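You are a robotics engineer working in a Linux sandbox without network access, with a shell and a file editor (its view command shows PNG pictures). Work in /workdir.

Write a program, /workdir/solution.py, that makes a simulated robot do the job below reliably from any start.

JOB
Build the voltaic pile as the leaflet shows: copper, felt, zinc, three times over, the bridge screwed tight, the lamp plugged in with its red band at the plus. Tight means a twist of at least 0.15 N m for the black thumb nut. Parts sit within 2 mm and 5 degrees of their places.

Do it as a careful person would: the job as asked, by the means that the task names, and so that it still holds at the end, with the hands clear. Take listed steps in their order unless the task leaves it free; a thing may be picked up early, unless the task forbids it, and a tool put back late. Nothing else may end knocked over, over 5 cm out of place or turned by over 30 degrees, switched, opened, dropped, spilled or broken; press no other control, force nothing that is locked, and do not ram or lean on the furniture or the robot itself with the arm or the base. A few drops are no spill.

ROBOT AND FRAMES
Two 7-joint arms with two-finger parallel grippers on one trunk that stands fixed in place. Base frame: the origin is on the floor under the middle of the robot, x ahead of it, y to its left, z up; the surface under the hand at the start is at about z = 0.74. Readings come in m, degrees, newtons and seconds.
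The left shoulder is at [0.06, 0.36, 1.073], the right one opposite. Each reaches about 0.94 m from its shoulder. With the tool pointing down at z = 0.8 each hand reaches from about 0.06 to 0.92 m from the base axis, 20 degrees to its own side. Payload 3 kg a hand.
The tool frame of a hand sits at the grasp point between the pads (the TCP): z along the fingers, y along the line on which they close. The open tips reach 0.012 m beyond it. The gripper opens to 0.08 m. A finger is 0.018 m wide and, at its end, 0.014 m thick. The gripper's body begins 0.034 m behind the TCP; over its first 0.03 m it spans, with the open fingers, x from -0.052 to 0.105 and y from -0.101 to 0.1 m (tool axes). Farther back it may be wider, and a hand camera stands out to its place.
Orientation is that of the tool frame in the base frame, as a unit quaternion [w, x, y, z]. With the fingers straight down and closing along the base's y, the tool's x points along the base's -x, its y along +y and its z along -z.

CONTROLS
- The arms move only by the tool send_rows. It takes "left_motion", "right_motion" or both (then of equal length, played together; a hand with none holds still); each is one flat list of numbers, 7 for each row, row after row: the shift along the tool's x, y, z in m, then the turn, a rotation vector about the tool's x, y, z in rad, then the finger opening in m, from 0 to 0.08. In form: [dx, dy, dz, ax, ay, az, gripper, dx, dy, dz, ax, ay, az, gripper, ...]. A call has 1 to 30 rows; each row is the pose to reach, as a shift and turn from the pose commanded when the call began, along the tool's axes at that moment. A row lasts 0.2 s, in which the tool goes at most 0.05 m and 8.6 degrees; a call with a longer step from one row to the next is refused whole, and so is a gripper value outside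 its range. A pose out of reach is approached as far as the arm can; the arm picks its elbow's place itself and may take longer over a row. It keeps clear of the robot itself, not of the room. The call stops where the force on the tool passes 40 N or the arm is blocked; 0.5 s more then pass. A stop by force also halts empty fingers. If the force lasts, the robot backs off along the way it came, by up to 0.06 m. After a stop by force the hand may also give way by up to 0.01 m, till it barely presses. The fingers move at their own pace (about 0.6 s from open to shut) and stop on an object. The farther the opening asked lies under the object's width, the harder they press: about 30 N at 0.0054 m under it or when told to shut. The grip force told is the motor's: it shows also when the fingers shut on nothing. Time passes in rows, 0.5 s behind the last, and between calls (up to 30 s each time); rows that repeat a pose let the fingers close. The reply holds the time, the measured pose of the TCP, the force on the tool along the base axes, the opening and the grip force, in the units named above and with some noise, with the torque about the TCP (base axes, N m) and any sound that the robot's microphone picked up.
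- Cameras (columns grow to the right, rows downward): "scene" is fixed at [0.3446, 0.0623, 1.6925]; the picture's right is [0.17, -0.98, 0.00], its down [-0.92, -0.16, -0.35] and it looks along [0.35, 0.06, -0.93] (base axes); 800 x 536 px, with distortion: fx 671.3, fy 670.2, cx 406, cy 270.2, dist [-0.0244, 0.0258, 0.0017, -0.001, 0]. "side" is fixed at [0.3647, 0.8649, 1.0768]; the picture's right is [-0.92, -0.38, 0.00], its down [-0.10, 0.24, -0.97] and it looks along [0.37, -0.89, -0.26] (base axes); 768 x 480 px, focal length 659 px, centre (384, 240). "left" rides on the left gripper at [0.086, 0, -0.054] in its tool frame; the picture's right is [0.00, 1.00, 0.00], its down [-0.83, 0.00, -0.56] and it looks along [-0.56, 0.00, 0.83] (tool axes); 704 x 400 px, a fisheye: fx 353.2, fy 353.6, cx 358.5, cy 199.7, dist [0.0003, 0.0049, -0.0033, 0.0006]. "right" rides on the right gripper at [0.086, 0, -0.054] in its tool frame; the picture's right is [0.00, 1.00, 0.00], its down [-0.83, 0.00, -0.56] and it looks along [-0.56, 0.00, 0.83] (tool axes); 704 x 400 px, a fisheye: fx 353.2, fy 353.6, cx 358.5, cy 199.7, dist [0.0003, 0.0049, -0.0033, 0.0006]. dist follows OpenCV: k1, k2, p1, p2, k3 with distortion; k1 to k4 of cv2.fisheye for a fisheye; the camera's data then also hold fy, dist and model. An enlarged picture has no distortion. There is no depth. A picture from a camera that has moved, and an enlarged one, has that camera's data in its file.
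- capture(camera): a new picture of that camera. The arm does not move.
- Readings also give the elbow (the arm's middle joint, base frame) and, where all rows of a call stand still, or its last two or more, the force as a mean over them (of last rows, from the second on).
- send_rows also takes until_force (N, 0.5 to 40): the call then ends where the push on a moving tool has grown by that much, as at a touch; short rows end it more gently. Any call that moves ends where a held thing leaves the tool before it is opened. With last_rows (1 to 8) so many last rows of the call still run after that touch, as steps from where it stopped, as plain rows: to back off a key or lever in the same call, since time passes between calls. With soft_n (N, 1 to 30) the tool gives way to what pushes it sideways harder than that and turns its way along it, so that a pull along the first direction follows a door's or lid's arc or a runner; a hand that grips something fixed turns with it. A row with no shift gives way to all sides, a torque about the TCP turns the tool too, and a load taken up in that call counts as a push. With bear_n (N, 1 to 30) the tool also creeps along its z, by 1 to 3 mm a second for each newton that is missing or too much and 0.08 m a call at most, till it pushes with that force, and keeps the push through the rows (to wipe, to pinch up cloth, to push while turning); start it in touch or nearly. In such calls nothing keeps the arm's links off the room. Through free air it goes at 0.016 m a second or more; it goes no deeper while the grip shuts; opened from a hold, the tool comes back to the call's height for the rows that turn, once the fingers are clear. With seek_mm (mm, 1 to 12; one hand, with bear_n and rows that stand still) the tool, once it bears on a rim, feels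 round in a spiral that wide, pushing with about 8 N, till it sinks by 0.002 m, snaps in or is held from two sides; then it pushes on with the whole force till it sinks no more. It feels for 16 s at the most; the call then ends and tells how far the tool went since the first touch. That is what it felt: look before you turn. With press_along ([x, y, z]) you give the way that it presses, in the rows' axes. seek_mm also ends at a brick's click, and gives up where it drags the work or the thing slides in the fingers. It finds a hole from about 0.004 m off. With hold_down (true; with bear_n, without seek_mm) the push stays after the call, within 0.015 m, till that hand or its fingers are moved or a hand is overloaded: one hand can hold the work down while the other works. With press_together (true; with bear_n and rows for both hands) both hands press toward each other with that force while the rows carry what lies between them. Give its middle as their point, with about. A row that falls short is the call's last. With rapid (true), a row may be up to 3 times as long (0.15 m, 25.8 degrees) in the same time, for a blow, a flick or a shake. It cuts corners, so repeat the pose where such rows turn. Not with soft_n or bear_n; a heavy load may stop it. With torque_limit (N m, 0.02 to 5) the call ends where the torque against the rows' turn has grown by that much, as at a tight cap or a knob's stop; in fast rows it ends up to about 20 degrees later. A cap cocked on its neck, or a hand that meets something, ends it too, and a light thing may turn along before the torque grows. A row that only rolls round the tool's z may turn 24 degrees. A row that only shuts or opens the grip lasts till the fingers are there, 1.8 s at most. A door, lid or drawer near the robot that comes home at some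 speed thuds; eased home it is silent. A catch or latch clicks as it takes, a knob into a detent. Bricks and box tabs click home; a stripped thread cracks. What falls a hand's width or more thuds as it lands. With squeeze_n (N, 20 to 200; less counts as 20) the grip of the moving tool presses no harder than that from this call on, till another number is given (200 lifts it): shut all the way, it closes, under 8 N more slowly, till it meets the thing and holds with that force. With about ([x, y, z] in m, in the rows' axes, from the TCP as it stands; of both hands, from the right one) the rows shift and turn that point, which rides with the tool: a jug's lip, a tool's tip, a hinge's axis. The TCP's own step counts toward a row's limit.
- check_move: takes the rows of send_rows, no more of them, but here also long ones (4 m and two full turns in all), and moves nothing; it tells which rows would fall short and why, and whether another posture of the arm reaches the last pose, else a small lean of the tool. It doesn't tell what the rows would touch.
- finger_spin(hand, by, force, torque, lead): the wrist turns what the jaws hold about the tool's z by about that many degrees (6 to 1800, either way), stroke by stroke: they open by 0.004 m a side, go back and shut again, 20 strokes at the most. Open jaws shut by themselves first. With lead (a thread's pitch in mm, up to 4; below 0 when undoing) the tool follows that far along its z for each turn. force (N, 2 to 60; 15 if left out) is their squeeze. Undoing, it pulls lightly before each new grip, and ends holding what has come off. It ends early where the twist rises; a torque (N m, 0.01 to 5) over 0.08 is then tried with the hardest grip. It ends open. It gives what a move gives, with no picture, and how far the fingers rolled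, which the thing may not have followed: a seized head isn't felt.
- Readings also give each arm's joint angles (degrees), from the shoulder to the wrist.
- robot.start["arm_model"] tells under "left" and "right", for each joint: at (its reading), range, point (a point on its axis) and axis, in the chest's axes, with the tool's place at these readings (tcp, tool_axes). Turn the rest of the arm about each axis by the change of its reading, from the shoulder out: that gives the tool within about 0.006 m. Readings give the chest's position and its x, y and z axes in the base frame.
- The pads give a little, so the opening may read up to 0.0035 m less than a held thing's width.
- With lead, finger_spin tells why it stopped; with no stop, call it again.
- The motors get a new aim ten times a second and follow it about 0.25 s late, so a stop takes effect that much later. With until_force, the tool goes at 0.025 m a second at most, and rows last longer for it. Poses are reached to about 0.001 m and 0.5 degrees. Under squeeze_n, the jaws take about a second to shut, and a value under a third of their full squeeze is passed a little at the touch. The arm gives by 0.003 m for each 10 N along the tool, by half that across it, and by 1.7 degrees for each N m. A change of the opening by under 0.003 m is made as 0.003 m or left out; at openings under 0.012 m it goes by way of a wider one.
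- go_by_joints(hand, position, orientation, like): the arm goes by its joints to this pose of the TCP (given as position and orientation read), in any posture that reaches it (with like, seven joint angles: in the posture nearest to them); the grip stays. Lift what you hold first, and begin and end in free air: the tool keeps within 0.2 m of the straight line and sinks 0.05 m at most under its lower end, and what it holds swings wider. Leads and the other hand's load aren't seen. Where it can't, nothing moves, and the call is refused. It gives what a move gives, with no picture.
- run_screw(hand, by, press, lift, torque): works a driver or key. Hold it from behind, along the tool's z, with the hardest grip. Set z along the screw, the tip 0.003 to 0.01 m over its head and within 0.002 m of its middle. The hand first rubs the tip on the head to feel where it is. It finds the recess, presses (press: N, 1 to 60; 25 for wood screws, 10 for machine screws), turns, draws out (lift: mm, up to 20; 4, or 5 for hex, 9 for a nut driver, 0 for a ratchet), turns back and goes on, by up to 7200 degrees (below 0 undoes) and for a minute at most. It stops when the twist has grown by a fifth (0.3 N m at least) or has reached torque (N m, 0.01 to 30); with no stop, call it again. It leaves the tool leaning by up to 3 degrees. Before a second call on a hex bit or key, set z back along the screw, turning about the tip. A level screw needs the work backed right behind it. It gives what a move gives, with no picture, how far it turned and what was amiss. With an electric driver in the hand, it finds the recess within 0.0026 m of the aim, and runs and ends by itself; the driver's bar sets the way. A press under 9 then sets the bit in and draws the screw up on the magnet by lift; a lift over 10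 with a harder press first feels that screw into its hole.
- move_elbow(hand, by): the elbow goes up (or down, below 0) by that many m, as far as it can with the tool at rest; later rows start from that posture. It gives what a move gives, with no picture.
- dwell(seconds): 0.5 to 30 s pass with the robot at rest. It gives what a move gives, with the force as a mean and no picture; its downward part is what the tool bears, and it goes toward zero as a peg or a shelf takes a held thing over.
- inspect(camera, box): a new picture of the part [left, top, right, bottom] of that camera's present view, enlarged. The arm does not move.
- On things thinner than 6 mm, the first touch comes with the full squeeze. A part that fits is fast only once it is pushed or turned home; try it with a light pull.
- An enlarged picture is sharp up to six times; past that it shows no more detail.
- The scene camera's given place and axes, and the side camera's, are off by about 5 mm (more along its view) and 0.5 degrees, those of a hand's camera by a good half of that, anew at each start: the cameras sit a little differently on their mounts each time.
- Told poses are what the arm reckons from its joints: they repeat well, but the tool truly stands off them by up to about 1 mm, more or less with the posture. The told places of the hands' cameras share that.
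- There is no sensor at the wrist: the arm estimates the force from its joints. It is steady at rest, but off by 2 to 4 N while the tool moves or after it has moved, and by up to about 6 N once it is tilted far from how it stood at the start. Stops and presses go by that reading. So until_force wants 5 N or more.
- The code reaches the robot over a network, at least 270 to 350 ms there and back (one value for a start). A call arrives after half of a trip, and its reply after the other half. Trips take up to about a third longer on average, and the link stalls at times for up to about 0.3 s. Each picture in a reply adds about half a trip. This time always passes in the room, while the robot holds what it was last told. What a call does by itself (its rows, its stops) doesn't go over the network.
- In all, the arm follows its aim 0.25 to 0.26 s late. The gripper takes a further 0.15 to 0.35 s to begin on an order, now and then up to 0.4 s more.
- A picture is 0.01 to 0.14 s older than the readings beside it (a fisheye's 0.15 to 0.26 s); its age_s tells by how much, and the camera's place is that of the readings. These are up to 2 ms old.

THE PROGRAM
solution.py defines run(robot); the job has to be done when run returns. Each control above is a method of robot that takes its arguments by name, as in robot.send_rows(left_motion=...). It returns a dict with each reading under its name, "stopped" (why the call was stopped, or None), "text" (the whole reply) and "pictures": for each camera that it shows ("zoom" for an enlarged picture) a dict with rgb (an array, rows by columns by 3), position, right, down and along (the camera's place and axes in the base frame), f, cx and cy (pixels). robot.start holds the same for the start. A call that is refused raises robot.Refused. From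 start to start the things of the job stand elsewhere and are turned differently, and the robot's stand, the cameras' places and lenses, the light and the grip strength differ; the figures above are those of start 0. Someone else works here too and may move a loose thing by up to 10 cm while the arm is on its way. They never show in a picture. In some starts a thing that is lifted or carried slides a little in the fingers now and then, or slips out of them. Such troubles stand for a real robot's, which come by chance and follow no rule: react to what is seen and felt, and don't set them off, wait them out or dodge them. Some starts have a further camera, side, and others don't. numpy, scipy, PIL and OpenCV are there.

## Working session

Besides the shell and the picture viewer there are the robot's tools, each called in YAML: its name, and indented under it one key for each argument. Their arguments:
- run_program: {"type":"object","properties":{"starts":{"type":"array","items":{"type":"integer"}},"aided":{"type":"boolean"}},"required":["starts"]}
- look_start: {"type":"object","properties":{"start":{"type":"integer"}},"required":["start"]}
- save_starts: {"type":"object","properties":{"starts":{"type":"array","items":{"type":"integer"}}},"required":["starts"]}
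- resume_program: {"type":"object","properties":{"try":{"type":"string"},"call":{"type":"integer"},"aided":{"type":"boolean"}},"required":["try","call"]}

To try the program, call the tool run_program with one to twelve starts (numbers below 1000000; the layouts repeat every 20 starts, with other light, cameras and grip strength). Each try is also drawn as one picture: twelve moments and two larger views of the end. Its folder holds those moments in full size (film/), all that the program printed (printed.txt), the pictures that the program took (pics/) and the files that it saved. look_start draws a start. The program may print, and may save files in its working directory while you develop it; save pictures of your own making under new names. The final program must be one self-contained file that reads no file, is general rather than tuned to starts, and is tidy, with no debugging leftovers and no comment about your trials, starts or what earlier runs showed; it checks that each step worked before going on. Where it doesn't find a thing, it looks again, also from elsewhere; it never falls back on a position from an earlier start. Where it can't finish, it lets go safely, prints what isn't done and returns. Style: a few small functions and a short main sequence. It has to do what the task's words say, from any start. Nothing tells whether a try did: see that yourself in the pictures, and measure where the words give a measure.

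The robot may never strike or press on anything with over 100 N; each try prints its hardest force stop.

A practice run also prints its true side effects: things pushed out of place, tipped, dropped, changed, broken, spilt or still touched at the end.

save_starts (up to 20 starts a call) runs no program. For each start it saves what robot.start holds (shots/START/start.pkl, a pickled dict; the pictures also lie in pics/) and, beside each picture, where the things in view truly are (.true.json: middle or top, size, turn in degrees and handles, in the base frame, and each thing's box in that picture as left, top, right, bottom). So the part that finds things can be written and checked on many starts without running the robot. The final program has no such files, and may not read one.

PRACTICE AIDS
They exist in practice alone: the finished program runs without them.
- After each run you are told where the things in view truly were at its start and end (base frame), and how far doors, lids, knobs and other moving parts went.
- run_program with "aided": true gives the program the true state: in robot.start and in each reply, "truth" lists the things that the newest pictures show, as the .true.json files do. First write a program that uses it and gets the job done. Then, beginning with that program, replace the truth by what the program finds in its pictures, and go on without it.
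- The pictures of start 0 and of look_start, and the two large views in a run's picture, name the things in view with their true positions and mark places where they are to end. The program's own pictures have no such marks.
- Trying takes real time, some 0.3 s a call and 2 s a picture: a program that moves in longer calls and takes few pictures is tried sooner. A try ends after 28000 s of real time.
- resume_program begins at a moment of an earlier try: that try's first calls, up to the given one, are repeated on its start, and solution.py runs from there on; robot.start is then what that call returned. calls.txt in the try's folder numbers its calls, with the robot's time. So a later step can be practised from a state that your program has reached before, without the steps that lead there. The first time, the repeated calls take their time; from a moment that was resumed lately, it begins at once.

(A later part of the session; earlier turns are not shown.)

```bash
cd /workdir/dev; ls -la; wc -l p*.py; cat p1_geometry.py p2_models.py
```

```text
total 284
drwxr-xr-x 3 agent agent  4096 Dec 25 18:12 .
drwxr-xr-x 8 agent agent  4096 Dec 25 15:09 ..
-rw-r--r-- 1 agent agent  1806 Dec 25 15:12 ba1.pkl
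-rw-r--r-- 1 agent agent  2780 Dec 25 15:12 ba1.py
-rw-r--r-- 1 agent agent  1922 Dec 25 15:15 ba2.py
-rw-r--r-- 1 agent agent  2071 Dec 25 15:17 ba3.py
-rw-r--r-- 1 agent agent  1655 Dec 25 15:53 bat.py
-rw-r--r-- 1 agent agent   600 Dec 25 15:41 cal.pkl
-rw-r--r-- 1 agent agent  2861 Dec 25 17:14 dbg.py
-rw-r--r-- 1 agent agent   954 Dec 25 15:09 e1.py
-rw-r--r-- 1 agent agent  1479 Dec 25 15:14 e2.py
-rw-r--r-- 1 agent agent  1090 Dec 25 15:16 e3.py
-rw-r--r-- 1 agent agent  1514 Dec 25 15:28 ev1.py
-rw-r--r-- 1 agent agent  1809 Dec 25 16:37 ev2.py
-rw-r--r-- 1 agent agent   679 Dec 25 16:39 ev3.py
-rw-r--r-- 1 agent agent  1984 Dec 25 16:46 ev4.py
-rw-r--r-- 1 agent agent  3161 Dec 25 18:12 ev5.py
-rw-r--r-- 1 agent agent   278 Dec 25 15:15 fixR.pkl
-rw-r--r-- 1 agent agent  2872 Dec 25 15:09 lib0.py
-rwxr-xr-x 1 agent agent   219 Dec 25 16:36 mk.sh
drwxr-xr-x 2 agent agent  4096 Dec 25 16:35 old
-rw-r--r-- 1 agent agent  2880 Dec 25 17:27 p1_geometry.py
-rw-r--r-- 1 agent agent  9640 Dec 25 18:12 p2_models.py
-rw-r--r-- 1 agent agent 10711 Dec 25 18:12 p3_vision.py
-rw-r--r-- 1 agent agent 10001 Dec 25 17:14 p4_arm.py
-rw-r--r-- 1 agent agent 12920 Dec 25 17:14 p5_bench.py
-rw-r--r-- 1 agent agent  9990 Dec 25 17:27 p6_job.py
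-rw-r--r-- 1 agent agent 56142 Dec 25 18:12 prog.py
-rw-r--r-- 1 agent agent   705 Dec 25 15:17 px.py
-rw-r--r-- 1 agent agent   430 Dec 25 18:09 show.py
-rw-r--r-- 1 agent agent   111 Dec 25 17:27 sub.py
-rw-r--r-- 1 agent agent  1541 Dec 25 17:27 summ.py
-rw-r--r-- 1 agent agent  3463 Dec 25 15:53 t.py
-rw-r--r-- 1 agent agent  2652 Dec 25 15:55 t2.py
-rw-r--r-- 1 agent agent   821 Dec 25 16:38 t3.py
-rw-r--r-- 1 agent agent  3144 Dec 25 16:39 tools.py
-rw-r--r-- 1 agent agent  4160 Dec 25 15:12 vis0.py
-rw-r--r-- 1 agent agent   396 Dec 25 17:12 w1.py
-rw-r--r-- 1 agent agent   377 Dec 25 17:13 w2.py
-rw-r--r-- 1 agent agent   876 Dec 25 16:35 x1.py
-rw-r--r-- 1 agent agent  2390 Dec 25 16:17 x2.py
-rw-r--r-- 1 agent agent  1697 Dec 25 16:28 x3.py
-rw-r--r-- 1 agent agent  1143 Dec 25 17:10 x5.py
-rw-r--r-- 1 agent agent  1144 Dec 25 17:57 x6.py
-rw-r--r-- 1 agent agent  5066 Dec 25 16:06 xlib.py
    94 p1_geometry.py
   189 p2_models.py
   189 p3_vision.py
   197 p4_arm.py
   248 p5_bench.py
   248 p6_job.py
  1165 prog.py
    18 px.py
  2348 total
"""Builds the voltaic pile: nine discs, the bridge, two thumb nuts and the lamp plug.

Everything is found with the hand cameras, by fitting small models of the parts to the pictures.
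Poses are 4 x 4 matrices in metres; the models are written in millimetres.
"""
import re
from collections import Counter
from dataclasses import dataclass, field, replace
from itertools import product

import cv2
import numpy as np
from scipy.ndimage import maximum_filter
from scipy.optimize import least_squares
from scipy.spatial.transform import Rotation

MM = 0.001
TABLE = 0.74
TWIST = 0.25       # N m for the nuts, well over the 0.15 asked for
FELT_GRIP = 41     # mm; a harder grip would pinch the felt's hole
X, Y, Z = np.eye(3)
inv = np.linalg.inv


class Mishap(Exception):
    """A step didn't go as planned."""


# ---------------------------------------------------------------- poses

def pose(position=(0, 0, 0), rotation=np.eye(3)):
    T = np.eye(4)
    T[:3, :3], T[:3, 3] = rotation, position
    return T


def shift(x=0, y=0, z=0):
    """A shift in millimetres."""
    return pose(np.array([x, y, z]) * MM)


def turn(axis, degrees):
    return pose(rotation=Rotation.from_euler(axis, degrees, degrees=True).as_matrix())


def nudge(T, steps, axes=np.eye(3)):
    """T shifted (mm) and turned (degrees) about its own origin; steps holds six numbers or rows of six."""
    steps = np.asarray(steps, float)
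    out = np.tile(T, steps.shape[:-1] + (1, 1))
    out[..., :3, 3] += steps[..., :3] @ axes.T * MM
    out[..., :3, :3] = Rotation.from_rotvec(steps[..., 3:] @ axes.T, degrees=True).as_matrix() @ T[:3, :3]
    return out


def difference(A, B):
    """The nudge that takes pose A to pose B."""
    return np.r_[(B[:3, 3] - A[:3, 3]) / MM, Rotation.from_matrix(B[:3, :3] @ A[:3, :3].T).as_rotvec(degrees=True)]


def carry(T, points):
    """Points moved by a pose, or by each of a stack of poses."""
    return points @ np.swapaxes(T[..., :3, :3], -1, -2) + T[..., None, :3, 3]


def unit(v):
    return v / (np.linalg.norm(v, axis=-1, keepdims=True) + 1e-12)


def angle(a, b):
    return np.degrees(np.arccos(np.clip(np.sum(a * b, -1), -1, 1)))


def gap(A, B):
    """How far two poses differ, in mm and in degrees."""
    return np.linalg.norm(difference(A, B).reshape(2, 3), axis=1)


def apart(A, B):
    """The level distance between two poses, in mm."""
    return np.hypot(*(A[:2, 3] - B[:2, 3])) / MM


def heading(T):
    """The turn about the vertical, told by the pose's y axis."""
    return np.degrees(np.arctan2(-T[..., 0, 1], T[..., 1, 1]))


def levelled(T, within=180):
    """T with its steepest axis set upright, if that takes less than so many degrees."""
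    axis = T[:3, np.argmax(abs(T[2, :3]))]
    axis = axis * np.sign(axis[2])
    return nudge(T, [0, 0, 0, *unit(np.cross(axis, Z)) * angle(axis, Z)]) if angle(axis, Z) < within else T


# ---------------------------------------------------------------- models of the things
# An edge row: point, tangent, a normal that must face the camera, one that must face away,
# the colour by which the inside differs (zero: any), and an outward offset for rounded edges.
# A paint row: point, normal, area and colour class.

ANY, LIGHTER, REDDER = np.zeros(3), np.ones(3) / 1.7, np.array([0.8, -0.4, -0.4])
GREY, DARK, PALE, BLUE, COPPER, BRASS, RED = range(7)
FACES = (X, -X, Y, -Y, Z, -Z)

POST_X, STUD_X, SOCKET_X = -62, 12, 78   # along the stand, whose origin is the middle of its top
PLATE_TOP, POST_TOP = 4.5, 59
STAND_TOP, BOARD_TOP, PEG_TOP, HOLDER_TOP = 20, 8, 16.5, 25.5   # over the table
PIN = 14


def line(a, b, colour=ANY, radius=0, front=ANY, back=ANY, step=1.5):
    a, b = np.array(a, float), np.array(b, float)
    n = max(2, int(np.linalg.norm(b - a) / step))
    points = a + (b - a) * (np.arange(n)[:, None] + 0.5) / n
    return np.hstack([points * MM, np.tile([*unit(b - a), *front, *back, *colour, radius * MM], (n, 1))])


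def rod(a, b, radius, colour=ANY, step=1.5):
    return np.vstack([line(a, b, colour, radius, step=step), line(b, a, colour, radius, step=step)])


def ring(centre, radius, colour=ANY, n=32, side=None, round_by=0):
    """A level circle; side may limit it to its "near" or "far" half."""
    a = np.arange(n) * 2 * np.pi / n
    out = np.column_stack([np.cos(a), np.sin(a), 0 * a])
    return np.hstack([(centre + radius * out) * MM, np.cross(Z, out), out * (side == "near"), out * (side == "far"),
                      np.tile([*colour, round_by * MM], (n, 1))])


def rectangle(x, y, z, colour=ANY, step=2, far_side=False):
    corners = np.array([(-x, -y, z), (x, -y, z), (x, y, z), (-x, y, z), (-x, -y, z)])
    return np.vstack([line(a, b, colour, back=np.cross(unit(b - a), Z) * far_side, step=step)
                      for a, b in zip(corners, corners[1:])])


def outline(middle, half, corner):
    """The edges of a box with rounded corners, each one visible where it is part of the outline."""
    edges = []
    for front, back in product(FACES, FACES):
        if np.cross(front, back).any():
            centre = middle + (front + back) * np.subtract(half, corner)
            reach = np.cross(front, back) * np.subtract(half, 1.5)
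            edges.append(line(centre - reach, centre + reach, ANY, corner, front, back))
    return np.vstack(edges)


def wire(corners, colour):
    points = np.array([(x, y, 0.6) for x, y in corners])
    return np.vstack([rod(a + 3 * unit(b - a), b - 3 * unit(b - a), 0.7, colour, 2.5)
                      for a, b in zip(points, points[1:])])


def patch(centre, u, v, colour, step=4.0, weight=1):
    """A painted rectangle with the half sides u and v; it faces along u x v."""
    nu, nv = (max(1, round(2 * np.linalg.norm(side) / step)) for side in (u, v))
    normal = np.cross(u, v)
    return np.array([[*(centre + ((2 * i + 1) / nu - 1) * u + ((2 * j + 1) / nv - 1) * v) * MM, *unit(normal),
                      weight * 4 * np.linalg.norm(normal) / (nu * nv), colour]
                     for i in range(nu) for j in range(nv)])


def round_patch(centre, inner, outer, colour, weight=1):
    rows = patch(np.array(centre, float), outer * X, outer * Y, colour, outer / 5, weight)
    radius = np.linalg.norm(rows[:, :3] / MM - centre, axis=1)
    return rows[(radius > inner) & (radius < outer)]


@dataclass
class Model:
    edges: np.ndarray
    paint: np.ndarray
    half: tuple                 # half the size of its body, mm
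    seed: tuple                 # the colour class to look for, and half the width of that spot
    levels: tuple               # heights over the table at which its origin may rest
    symmetry: int = 360         # it is the same after a turn by so many degrees
    rests: tuple = (np.eye(4),)
    middle: np.ndarray = field(default_factory=lambda: np.zeros(3))

    def centre(self, T):
        return T[:3, :3] @ self.middle * MM + T[:3, 3]

    def overlap(self, A, B):
        return np.linalg.norm(self.centre(A) - self.centre(B)) < 1.6 * min(self.half[:2]) * MM

    def squashed(self, width):
        """A soft thing as it looks between jaws that are so far apart."""
        edges = self.edges.copy()
        edges[:, 1] *= width / (2 * self.half[1])
        return replace(self, edges=edges)


def disc_model(colour, thickness):
    rim = (thickness - 0.5) * Z
    edges = np.vstack([ring(rim, 21.5, n=64, side="far", round_by=0.45),
                       ring(0.5 * Z, 21.5, n=64, side="near", round_by=0.45),
                       ring(thickness * Z, 21.5, n=16, side="near"), ring(rim, 22, n=16, side="near"),
                       ring(thickness * Z, 4.53)])
    return Model(edges, round_patch(thickness * Z, 5, 22, colour), (22, 22, thickness / 2), (colour, 21),
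                 (PEG_TOP, 0, BOARD_TOP, STAND_TOP), 1, middle=thickness / 2 * Z)


def nut_model():
    edges = np.vstack([ring(14 * Z, 12, n=48), ring(14 * Z, 4.35, -LIGHTER, 40), ring(4.4 * Z, 12.5, n=24, side="near")])
    paint = np.vstack([round_patch(14 * Z, 0, 12, GREY)] + [
        patch(12 * out + 9 * Z, 4.7 * np.cross(Z, out), 4.5 * Z, DARK)
        for out in (turn("z", a)[:3, 0] for a in range(0, 360, 45))])
    return Model(edges, paint, (12.5, 12.5, 7), (DARK, 13), (BOARD_TOP, 0, STAND_TOP), 1, middle=7 * Z)


def bridge_model():
    edges = np.vstack([outline(2 * Z, (51, 11, 2), 0.5), rectangle(50.8, 10.8, 3.8, step=4),
                       ring((-37, 0, 4), 4.7), ring((37, 0, 4), 4.7)])
    paint = patch(4 * Z, 51 * X, 11 * Y, BRASS)
    paint = paint[np.hypot(abs(paint[:, 0]) - 37 * MM, paint[:, 1]) > 5 * MM]
    return Model(edges, paint, (51, 11, 2), (BRASS, 25), (PEG_TOP, 0, BOARD_TOP, STAND_TOP), 180, middle=2 * Z)


def plug_model():
    """The origin lies between the roots of the pins, z points to the lamp and y to the red band."""
    def banded(rows):
        return (rows[:, 1] > 10.9 * MM) & (rows[:, 2] > 8.3 * MM)

    half, middle = np.array([10.45, 18, 11]), 11 * Z
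    body, band = outline(middle, half, 1.15), outline(middle, half, 0.4)
    edges = [body[~banded(body)], band[banded(band)], rod(24.5 * Z, 29 * Z, 4, REDDER, 1),
             line((-9, 10.9, 22), (9, 10.9, 22), REDDER, front=Z), line((9, 18, 8.3), (-9, 18, 8.3), REDDER, front=Y)]
    for s in (1, -1):
        edges += [rod((0, 9.5 * s, -6), (0, 9.5 * s, -12), 2, step=0.7),
                  line(*[(10.45 * s, 10.9, 21), (10.45 * s, 10.9, 9.5)][::s], REDDER, front=s * X, step=1),
                  line(*[(10.45 * s, 11.5, 8.3), (10.45 * s, 17, 8.3)][::s], REDDER, front=s * X, step=1)]
    paint = np.vstack([patch(middle + face * half, np.roll(face, 1) * half, np.cross(face, np.roll(face, 1)) * half,
                             PALE, 4.5) for face in FACES])
    paint[banded(paint), 6:] = paint[banded(paint), 6:] * [2, 0] + [0, RED]
    lamp = [patch(28 * Z + 3 * out, 3 * np.cross(Z, out), 4 * Z, RED, weight=2) for out in FACES[:4]]
    lying = [shift(-11 * s, 0, 10.45) @ turn("y", 90 * s) for s in (1, -1)]
    lying += [shift(0, 11 * s, 18) @ turn("x", 90 * s) for s in (1, -1)] + [shift(z=HOLDER_TOP)]
    return Model(np.vstack(edges), np.vstack([paint, *lamp]), tuple(half), (RED, 6),
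                 (0, BOARD_TOP, STAND_TOP), 360, tuple(lying), middle)


def stand_model():
    edges = [wire([(-61.1, 18.3), (-55.6, 45), (50, 45), (70.2, 15.7)], REDDER),
             wire([(21.9, -9), (40.1, -30), (60, -28), (70.4, -15.6)], LIGHTER),
             rectangle(109.65, 59.7, -2.5, -LIGHTER, 6, far_side=True),
             rod((POST_X, 0, 25), (POST_X, 0, 52), 4, step=2)]
    edges += [ring((SOCKET_X, y, 0), 3.17, LIGHTER, 16) for y in (-9.5, 9.5)]
    edges += [rod((77.65, 34.5, 0) + 3 * arm, (77.65, 34.5, 0) + 8 * arm, 2, REDDER) for arm in (X, Y, -X, -Y)]
    edges += [rod((x, -45.5, 0), (x, -51.5, 0), 0.85, LIGHTER) for x in (-36.4, -28.5, -16.7, -2.6, 4.8, 7.8, 14.4)]
    edges += [rod((a, y, 0), (b, y, 0), 0.7, LIGHTER) for a, b, y in (
        (-35, -31.5, -51.5), (-31.5, -25.5, -45), (9, 12.5, -51.5), (15.5, 19.5, -51.5), (15.5, 19.5, -45))]
    top = patch(0 * Z, 110 * X, 60 * Y, DARK, 10)
    paint = [top[np.hypot(top[:, 0] - POST_X * MM, top[:, 1]) > 18 * MM],
             patch(np.array([78, 34.5, 0]), 2 * X, 8 * Y, RED, weight=10),
             patch(np.array([78, 34.5, 0]), 8 * X, 2 * Y, RED, weight=10),
             round_patch((POST_X, 0, PLATE_TOP), 5, 17, BRASS, 2)]
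    return Model(np.vstack(edges), np.vstack(paint), (110, 60, 10), (DARK, 70), (STAND_TOP,), middle=-10 * Z)


def holder_model():
    """The wooden block that takes the plug's pins; the origin is the middle of its top."""
    edges = np.vstack([rectangle(14.9, 21.9, 0)] + [ring((0, y, 0), 3.27, -LIGHTER) for y in (-9.5, 9.5)])
    return Model(edges, None, (15, 22, 9), None, (HOLDER_TOP,), 180, middle=-9 * Z)


MODELS = {"copper": disc_model(COPPER, 4), "felt": disc_model(BLUE, 6), "zinc": disc_model(PALE, 4),
          "bridge": bridge_model(), "nut": nut_model(), "plug": plug_model(),
          "stand": stand_model(), "holder": holder_model()}


def block(x, y, z=0):
    return np.array(list(product((-x, x), (-y, y), (0, z)))) * MM


def drum(radius, z=0):
    return np.array([(radius * np.cos(a), radius * np.sin(a), h) for a in np.arange(0, 6.2, 0.3) for h in (0, z)]) * MM


def solids(kind):
    """A part as sets of points that span its convex pieces."""
    x, y, z = MODELS[kind].half
    body = drum(x, 2 * z) if MODELS[kind].symmetry == 1 else block(x, y, 2 * z)
    return [body, block(2, 11.5, -PIN), drum(4, 33)] if kind == "plug" else [body]
```

```bash
cd /workdir/dev; cat p3_vision.py
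```

```text
# ---------------------------------------------------------------- seeing

def tones(rgb):
    """Lightness, redness and yellowness."""
    q = np.log(np.maximum(rgb, 0) + 6)
    return q.mean(-1), q[..., 0] - q[..., 1], (q[..., 0] + q[..., 1]) / 2 - q[..., 2]


def ramp(value, low, high):
    return np.clip((value - low) / (high - low), 0, 1)


class View:
    """A picture of a hand camera. base and fix correct its told pose; wood is the table's tint in it."""

    def __init__(self, picture, base=np.eye(4), fix=np.eye(4), wood=None):
        axes = np.column_stack([picture["right"], picture["down"], picture["along"]])
        self.told = base @ pose(picture["position"], Rotation.from_matrix(axes).as_matrix())
        self.pose = self.told @ fix
        self.focal = np.array([picture["f"], picture.get("fy", picture["f"])])
        self.centre = np.array([picture["cx"], picture["cy"]]) - 0.25
        self.fisheye = [*picture["dist"][::-1], 1] if picture.get("model") == "fisheye" else None
        self.image = cv2.GaussianBlur(picture["rgb"].astype(np.float32), (0, 0), 0.7)
        self.size = np.array(self.image.shape[1::-1])
        light, red, yellow = tones(self.image)
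        self.wood = wood or (np.median(red[:230, 100:-100]), np.median(yellow[:230, 100:-100]))
        red, yellow = red - self.wood[0], yellow - self.wood[1]
        wooden = (abs(red - 0.05) < 0.12) & (abs(yellow - 0.08) < 0.17)
        light = light - np.median(light[wooden] if wooden.any() else light)
        grey = ramp(yellow, -0.1, -0.2) * ramp(yellow, -0.7, -0.55) * ramp(red, 0.05, -0.05)
        glare = ramp(self.image[..., 0], 235, 250) * ramp(light, 0.1, 0.2) * ramp(yellow, -0.12, -0.02)
        brass, scarlet = ramp(yellow - red, 0.25, 0.45), ramp(red - yellow, 0.1, 0.3) * ramp(red, 0.1, 0.25)
        copper = np.maximum(ramp(red + yellow, 0.38, 0.5), glare) * (1 - brass) * (1 - scarlet)
        self.colours = np.stack([grey, grey * ramp(light, -0.15, -0.35), grey * ramp(light, -0.7, -0.5),
                                 ramp(yellow, -0.55, -0.7), copper, np.maximum(brass, 0.6 * glare), scarlet])

    def project(self, points):
        c = (points - self.pose[:3, 3]) @ self.pose[:3, :3]
        if self.fisheye is None:
            scale = 1 / np.maximum(c[..., 2], MM)
        else:
            r = np.hypot(c[..., 0], c[..., 1]) + 1e-12
            theta = np.arctan2(r, c[..., 2])
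            scale = theta * np.polyval(self.fisheye, theta ** 2) / r
        return c[..., :2] * scale[..., None] * self.focal + self.centre

    def inside(self, pixels, margin=3):
        return ((pixels > margin) & (pixels < self.size - 1 - margin)).all(-1)

    def colour_at(self, colour, points):
        """How much the points look like that colour class, from 0 to 1; 0.4 out of view."""
        pixels = self.project(points)
        col, row = np.moveaxis(np.clip(pixels + 0.5, 0, self.size - 1).astype(int), -1, 0)
        return np.where(self.inside(pixels, 0), self.colours[colour, row, col], 0.4)


def paint_match(view, model, poses):
    """For each pose: the area that has the model's colours less the area that hasn't, and the share that has."""
    points = carry(poses, model.paint[:, :3])
    to_eye = view.pose[:3, 3] - points
    facing = np.sum(model.paint[:, 3:6] @ np.swapaxes(poses[..., :3, :3], -1, -2) * to_eye, -1)
    area = model.paint[:, 6] * np.maximum(facing, 0) / np.linalg.norm(to_eye, axis=-1) ** 3
    right = np.sum(area * view.colour_at(model.paint[:, 7].astype(int), points), -1)
    return 2 * right - area.sum(-1), right / (area.sum(-1) + 1e-9)


def edge_points(view, edges, T):
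    """Where the edges lie as the camera sees them, their outward directions, and which are visible."""
    R = T[:3, :3].T
    points = carry(T, edges[:, :3])
    to_eye = unit(view.pose[:3, 3] - points)
    outward = unit(np.cross(edges[:, 3:6] @ R, to_eye))
    visible = (np.sum(edges[:, 6:9] @ R * to_eye, 1) >= 0) & (np.sum(edges[:, 9:12] @ R * to_eye, 1) <= 0)
    return points + outward * edges[:, 15:], outward, visible


def seek_edges(view, edges, T, reach):
    """Looks across each edge, reach mm to both sides. Gives for the edges that it finds: their rows,
    the pixels found, the normals and the pixels per mm; and how many edges were in view."""
    points, outward, visible = edge_points(view, edges, T)
    pixels = view.project(points)
    visible &= view.inside(pixels)
    tangent = unit(view.project(points + edges[:, 3:6] @ T[:3, :3].T * MM) - pixels)
    normal = tangent[:, ::-1] * [1, -1]
    scale = np.sum(normal * (view.project(points + outward * MM) - pixels), 1)
    normal, scale = normal * np.sign(scale)[:, None], np.abs(scale) + 1e-9
    n = int(np.clip(2 * reach * np.median(scale), 3, 120)) + 3
    across = np.arange(-n, n + 1) / 2
    strip = (pixels[:, None] + across[:, None] * normal[:, None]).astype(np.float32)
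    profile = sum(cv2.remap(view.image, strip + np.float32(side * tangent[:, None]), None, cv2.INTER_CUBIC,
                            borderMode=cv2.BORDER_REPLICATE) for side in (-1.5, 0, 1.5)) / 3
    slope, colour, across = (profile[:, :-4] - profile[:, 4:]) / 2, edges[:, 12:15], across[3:-3]
    strength = np.where(colour.any(1)[:, None], np.einsum("nsc,nc->ns", slope, colour), np.linalg.norm(slope, axis=2))
    before, here, after = strength[:, :-2], strength[:, 1:-1], strength[:, 2:]
    peaks = np.where((here >= before) & (here > after) & (here > 3), here * np.exp(-(across / across[-1]) ** 2), 0)
    found = visible & peaks.any(1)
    best = peaks.argmax(1)[found]
    a, b, c = before[found, best], here[found, best], after[found, best]
    offset = across[best] + (a - c) / (a - 2 * b + c) / 4
    return edges[found], pixels[found] + offset[:, None] * normal[found], normal[found], scale[found], visible.sum()


def fit(view, model, start, spread, reaches=(3, 2, 1, 0.6), axes=np.eye(3)):
    """Fits the model's edges to the picture. spread tells how far start may be off (mm and degrees, along axes).
    Gives the pose and the share of the edges in view that fit."""
    x, prior = np.zeros(6), 1 / np.square(spread)
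    for reach in reaches:
        rows, pixels, normal, scale, in_view = seek_edges(view, model.edges, nudge(start, x, axes), reach)
        if len(rows) < 12:
            return start, 0.0

        def misses(step):
            seen = view.project(edge_points(view, rows, nudge(start, step, axes))[0])
            return np.sum((seen - pixels) * normal, 1) / scale

        noise = 0.1 + 0.3 / scale
        miss = misses(x)
        J = np.column_stack([(misses(x + 0.01 * e) - miss) / 0.01 for e in np.eye(6)])
        for _ in range(5):
            weight = 40 / len(rows) / noise ** 2 / (1 + (miss / np.maximum(noise, reach / 4)) ** 2)
            step = -np.linalg.solve(J.T * weight @ J + np.diag(prior), J.T @ (weight * miss) + prior * x)
            x, miss = x + step, miss + J @ step
    return nudge(start, x, axes), np.sum(abs(miss) < 0.2 + 0.4 / scale) / max(in_view, len(model.edges) / 8)


def best_fit(view, model, start, spread, axes=np.eye(3), enough=0.7):
    """Like fit, but begins anew from poses round about for as long as the result is poor."""
    random, best = np.random.default_rng(0), (start, 0.0)
    for tries in range(16):
        begin = nudge(start, random.normal(size=6) * spread * min(tries, 1), axes)
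        best = max(best, fit(view, model, begin, spread, (4, 2.5, 1.5, 1, 0.6), axes), key=lambda found: found[1])
        if best[1] > enough:
            break
    return best


def seeds(view, model, around, radius):
    """Spots of the model's colour and size, as points at the height of its top."""
    colour, size = model.seed
    step = max(2, size / 10)
    span = np.arange(-radius - 3 * size, radius + 3 * size, step) * MM
    grid = np.stack(np.broadcast_arrays(around[0] + span[:, None], around[1] + span,
                                        TABLE + (model.levels[0] + model.middle[2] + model.half[2]) * MM), -1)
    plane = view.colour_at(colour, grid).astype(np.float32)
    spot = cv2.GaussianBlur(plane, (0, 0), 0.5 * size / step) - cv2.GaussianBlur(plane, (0, 0), 1.3 * size / step)
    peaks = (spot == maximum_filter(spot, int(2 * size / step))) & (spot > 0.12)
    peaks &= view.inside(view.project(grid)) & (np.linalg.norm(grid[..., :2] - around[:2], axis=-1) < radius * MM)
    return grid[peaks][np.argsort(-spot[peaks])[:10]]


def paint_fit(view, model, seed, rest):
    """The pose near a seed in which the model, resting in that way, covers its colours best."""
    size, random = max(model.half), np.random.default_rng(0)
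    offsets = np.linspace(-1, 1, 7) * (18 if model.seed[0] == RED else size / 4)
    steps = [(dx, dy, 0, 0, 0, yaw) for dx, dy, yaw in product(offsets, offsets, range(0, model.symmetry, 15))]
    poses = nudge(pose((*seed[:2], TABLE + model.levels[0] * MM)), steps) @ rest
    for scale in 0.75 ** np.arange(9):
        best = poses[paint_match(view, model, poses)[0].argmax()]
        spread = np.array([size / 8, size / 8, 0, 0, 0, 5]) * scale
        poses = nudge(best, np.vstack([np.zeros(6), random.normal(size=(60, 6)) * spread]))
    return best


def settle(view, model, guess):
    """Fits a thing that is seen about as guessed. Most likely it lies flat at a known height, but it may lean."""
    ray, fits = model.centre(guess) - view.pose[:3, 3], []
    for height in model.levels:
        start = shift(*ray / ray[2] * (height - model.levels[0])) @ guess
        for spread, doubt in (((3, 3, 0.1, 0.05, 0.05, 5), 0), ((5, 5, 4, 8, 8, 6), 0.15)):
            T, share = fit(view, model, start, spread, (3, 2, 1.4, 1, 0.6))
            lowest = (model.centre(T)[2] - TABLE) / MM - abs(T[2, :3]) @ model.half
            floats = not -6 < lowest < HOLDER_TOP + 1
            fits.append((T, share * paint_match(view, model, T)[1] - doubt - floats))
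    return max(fits, key=lambda found: found[1])


def detect(view, model, around, radius):
    """The things like the model within radius mm of a point: a list of (pose, quality), the best first."""
    guesses = [paint_fit(view, model, seed, rest) for seed, rest in product(seeds(view, model, around, radius), model.rests)]
    found = [settle(view, model, guess) for guess in guesses if paint_match(view, model, guess)[1] > 0.45]
    kept = []
    for T, quality in sorted(found, key=lambda item: -item[1]):
        ray = model.centre(T) - view.pose[:3, 3]
        offsets = [np.cross(model.centre(other) - model.centre(T), unit(ray)) for other, _ in kept]
        if quality > 0.25 and all(np.linalg.norm(offset) > 1.8 * min(model.half[:2]) * MM for offset in offsets):
            kept.append((T, quality))
    return kept
```

```bash
cd /workdir/dev; cat p4_arm.py
```

```text
# ---------------------------------------------------------------- one arm and its camera

CLEAR = TABLE + 0.1     # nothing of the kit reaches this height


def hand_pose(position, yaw, lean=0):
    """The tool pointing down. At yaw 0 its camera is on the robot's side; lean lifts the camera's side."""
    return pose(position) @ turn("z", yaw) @ turn("y", 180 + lean)


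def hand_shape(jaws):
    """Points on the fingers, palm, camera and wrist, in the tool frame."""
    j = jaws / 2
    sheets = [(-9, 9, j - 3, j + 14.5, 12), (-9, 9, j, j + 16, -7), (-10, 10, j, j + 27, -20),
              (-21, 21, 0, 101, -34), (-31, -31, 0, 101, -50), (31, 31, 0, 101, -50), (-52, -28, 0, 18, -43),
              (38, 66, 0, 5, -76), (74, 74, 0, 13, -61), (84, 84, 0, 13, -54), (94, 94, 0, 13, -47), (102, 102, 0, 13, -57),
              (109, 109, 0, 13, -68)]
    points = [(x, y * side, z) for x0, x1, y0, y1, z in sheets for side in (1, -1)
              for x in np.linspace(x0, x1, int(np.ceil((x1 - x0) / 9)) + 1)
              for y in np.linspace(y0, y1, int(np.ceil((y1 - y0) / 9)) + 1)]
    wrist = [(r * np.cos(a), r * np.sin(a), z) for r, z in ((48, -100), (65, -125), (70, -160), (70, -200), (70, -240))
             for a in np.arange(0, 6.2, 0.26)]
    return np.array(points + wrist) * MM


class Arm:
    def __init__(self, robot, side):
        self.robot, self.side, self.sign = robot, side, 1 if side == "left" else -1
        self.shoulder = np.add(robot.start["chest position"], [0.06, 0.36 * self.sign, 0])
        self.base, self.fix, self.wood = np.eye(4), np.eye(4), None
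        self.jaws, self.load, self.held = 80, None, None     # the kind of part in the hand, and its pose there
        self.note(robot.start)
        self.lens = View(robot.start["pictures"][side])
        self.mount = inv(self.pose) @ self.lens.told

    def note(self, reply):
        w, x, y, z = reply[self.side + "_orientation"]
        self.pose = self.base @ pose(reply[self.side + "_position"], Rotation.from_quat([x, y, z, w]).as_matrix())
        self.opening = reply[self.side + "_opening"] / MM
        self.squeeze, self.reply = reply[self.side + "_grasp_force"], reply

    def bearing(self, point):
        ahead = point - self.shoulder
        return np.degrees(np.arctan2(ahead[..., 1], ahead[..., 0]))

    def twist(self, T):
        """How far the wrist is turned from the middle of its range, and the yaw counted from that middle."""
        middle = self.bearing(T[..., :3, 3]) - 45 * self.sign
        twist = (heading(T) - middle + 180) % 360 - 180
        return twist, middle + twist

    def strain(self, T):
        """How awkward each pose is for the arm; infinite where it is out of reach."""
        along = T[..., :3, 2]
        flange = T[..., :3, 3] - 0.207 * along - self.shoulder
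        wrist = flange - 0.088 * unit(flange - along * np.sum(flange * along, -1, keepdims=True))
        stretch = np.linalg.norm(wrist, axis=-1)
        forearm = unit(unit(wrist) - Z * np.clip(5 * (0.75 - stretch[..., None]), 0, 2))
        tilt = angle(along, -Z)
        twist = abs(self.twist(T)[0]) + 0.6 * tilt
        cost = (twist / 120) ** 2 + (tilt / 25) ** 2 + 3 * ramp(stretch, 0.69, 0.712) ** 2
        return np.where((twist < 155) & (tilt < 62) & (stretch < 0.712) & (angle(forearm, along) > 25), cost, np.inf)

    def send(self, poses, start, **options):
        """Plays the poses as rows; tells whether the call ran to its end."""
        steps = inv(start) @ np.array(poses)
        rows = np.column_stack([steps[:, :3, 3], Rotation.from_matrix(steps[:, :3, :3]).as_rotvec(),
                                np.full(len(steps), self.jaws * MM)])
        self.note(self.robot.send_rows(**{self.side + "_motion": rows.ravel().tolist()}, **options))
        if self.load and (self.opening < 10 or self.squeeze < 1):
            self.load = None
            raise Mishap("the part slipped out of the fingers")
        return not self.reply["stopped"]

    def move(self, goal, pace=40, **options):
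        """Goes straight to the goal at pace mm a row, turning the way that the wrist allows."""
        start = self.pose
        if gap(start, goal)[1] < 0.35:
            goal = pose(goal[:3, 3], start[:3, :3])
        spin = self.twist(goal)[1] - self.twist(start)[1]
        way, lean = difference(start, goal)[:3], difference(start, turn("z", -spin) @ goal)[3:]
        n = int(np.ceil(max(np.linalg.norm(way) / pace, (abs(spin) + np.linalg.norm(lean)) / 8, 0.1)))
        poses = [nudge(nudge(start, [*way * s, *lean * s]), [0, 0, 0, 0, 0, spin * s]) for s in np.arange(n + 1) / n]
        poses += [poses[-1]] * 4
        batch = 18 if abs(spin) > 90 else 30
        return all(self.send(poses[i + 1:i + 1 + batch], poses[i], **options) for i in range(0, n, batch))

    def rise(self, height, pace=40, **options):
        return self.move(shift(z=height) @ self.pose, pace, **options)

    def press(self, force, rows, **options):
        """Pushes straight down with that force."""
        self.send([self.pose] * rows, self.pose, bear_n=force, press_along=(-self.pose[2, :3]).tolist(), **options)

    def underside(self, T):
        """The height of the lowest point of the hand and its load."""
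        lowest = carry(T, hand_shape(self.jaws))[:, 2].min()
        return min(lowest, carry(T @ self.held, np.vstack(solids(self.load)))[:, 2].min()) if self.load else lowest

    def reach(self, goal):
        for pace in (30 if self.load else 45, 20):
            self.move(goal, pace)
            if (gap(self.pose, goal) < 4).all():
                return
        raise Mishap(f"the {self.side} hand didn't get where it was sent")

    def lift_elbow(self):
        """The elbow wanders sideways with use, where it could meet a wall."""
        ahead = unit((self.pose[:3, 3] - 0.2 * self.pose[:3, 2] - self.shoulder) * [1, 1, 0])
        if abs(np.cross(ahead, self.reply[self.side + "_elbow"] - self.shoulder)[2]) > 0.055:
            self.note(self.robot.move_elbow(hand=self.side, by=0.3))

    def travel(self, goal, jaws=None):
        """Goes to the goal by a way that leads over everything on the table; empty jaws open on the way."""
        height = CLEAR + max(T[2, 3] - self.underside(T) for T in (self.pose, goal))
        up, over = (shift(z=max(0, height - T[2, 3]) / MM) @ T for T in (self.pose, goal))
        far = apart(self.pose, goal) > 8 or gap(self.pose, goal)[1] > 8
        if far and gap(up, self.pose)[0] > 3:
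            self.reach(up)
        if far:
            self.lift_elbow()
        if jaws and not self.load:
            self.jaws = jaws
        if far and gap(over, goal)[0] > 3:
            self.reach(over)
        self.reach(goal)

    def grip(self, opening):
        self.jaws = opening
        self.send([self.pose] * 2, self.pose)

    def let_go(self):
        self.load = None
        self.grip(min(80, self.opening + 10))

    def park(self):
        home = hand_pose((0.38, 0.03 + 0.41 * self.sign, 1.0), -30 * self.sign)
        if gap(self.pose, home)[0] > 20:
            self.travel(home)

    def watch(self, point, distance=280, yaw=0, lean=20):
        """Brings the camera to face the point from so many mm away, more slantwise where the reach is short."""
        for slant in range(0, 44, 4):
            T = turn("z", self.bearing(point)) @ turn("y", -slant) @ hand_pose((0, 0, 0), yaw, lean)
            camera = T @ self.mount
            T[:3, 3] = point - unit(camera[:3, 2] - 0.15 * camera[:3, 1]) * distance * MM - camera[:3, 3]
            T[2, 3] += max(0, CLEAR - self.underside(T))
            if self.strain(T) < 4 + slant / 4:
                break
        self.travel(T, 80)

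    def look(self, point=None, radius=None):
        """The whole picture, or an enlarged one of what lies within radius mm of the point."""
        if point is None:
            picture = self.robot.capture(camera=self.side)["pictures"][self.side]
        else:
            self.lens.pose = self.pose @ self.mount @ self.fix
            distance = np.linalg.norm(point - self.lens.pose[:3, 3]) / MM
            half = np.clip(self.lens.focal[0] * np.arctan2(radius, distance), 30, 199)
            middle = np.clip(self.lens.project(point), half, self.lens.size - half)
            box = [int(edge) for edge in (*middle - half, *middle + half)]
            picture = self.robot.inspect(camera=self.side, box=box)["pictures"]["zoom"]
        return View(picture, self.base, self.fix, self.wood)

    def look_at(self, model, T):
        return self.look(model.centre(T), min(130, 1.3 * max(model.half) + 10))


def calibrate(arm, stand):
    """Finds how the camera truly sits on the hand, from five views of the stand. Gives the stand's pose."""
    views = []
    for distance, yaw, lean in ((244, 0, 0), (222, -60, 0), (240, 0, 30), (233, 30, -10), (220, 60, 25)):
        arm.watch(stand[:3, 3], distance, yaw - 20 * arm.sign, lean)
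        views.append(arm.look(stand[:3, 3], 120))
    for spread in (5, 2, 1, 1):
        seen = []
        for view in views:
            view.pose = view.told @ arm.fix
            reaches = np.array([2, 1.4, 1, 0.6, 0.4, 0.3]) * (spread + 1)
            seen.append(inv(view.pose) @ fit(view, MODELS["stand"], stand, np.full(6, spread), reaches)[0])

        def misses(x):
            fix, place = nudge(np.eye(4), x[:6]), nudge(stand, [*x[6:9], 0, 0, x[9]])
            errors = [difference(place, view.told @ fix @ T) * [1, 1, 1, 2, 2, 2] for view, T in zip(views, seen)]
            return np.concatenate([*errors, x[:3] / 30, x[3:6] / 3])

        x = least_squares(misses, np.zeros(10), loss="soft_l1", f_scale=0.3).x
        arm.fix, stand = nudge(np.eye(4), x[:6]), nudge(stand, [*x[6:9], 0, 0, x[9]])
    if abs(misses(x)).mean() > 0.5:
        arm.fix = np.eye(4)
        raise Mishap("the views of the stand don't agree")
    lift = shift(z=(TABLE - stand[2, 3]) / MM + STAND_TOP)
    arm.base = lift @ arm.base
    arm.note(arm.reply)
    return lift @ stand
```

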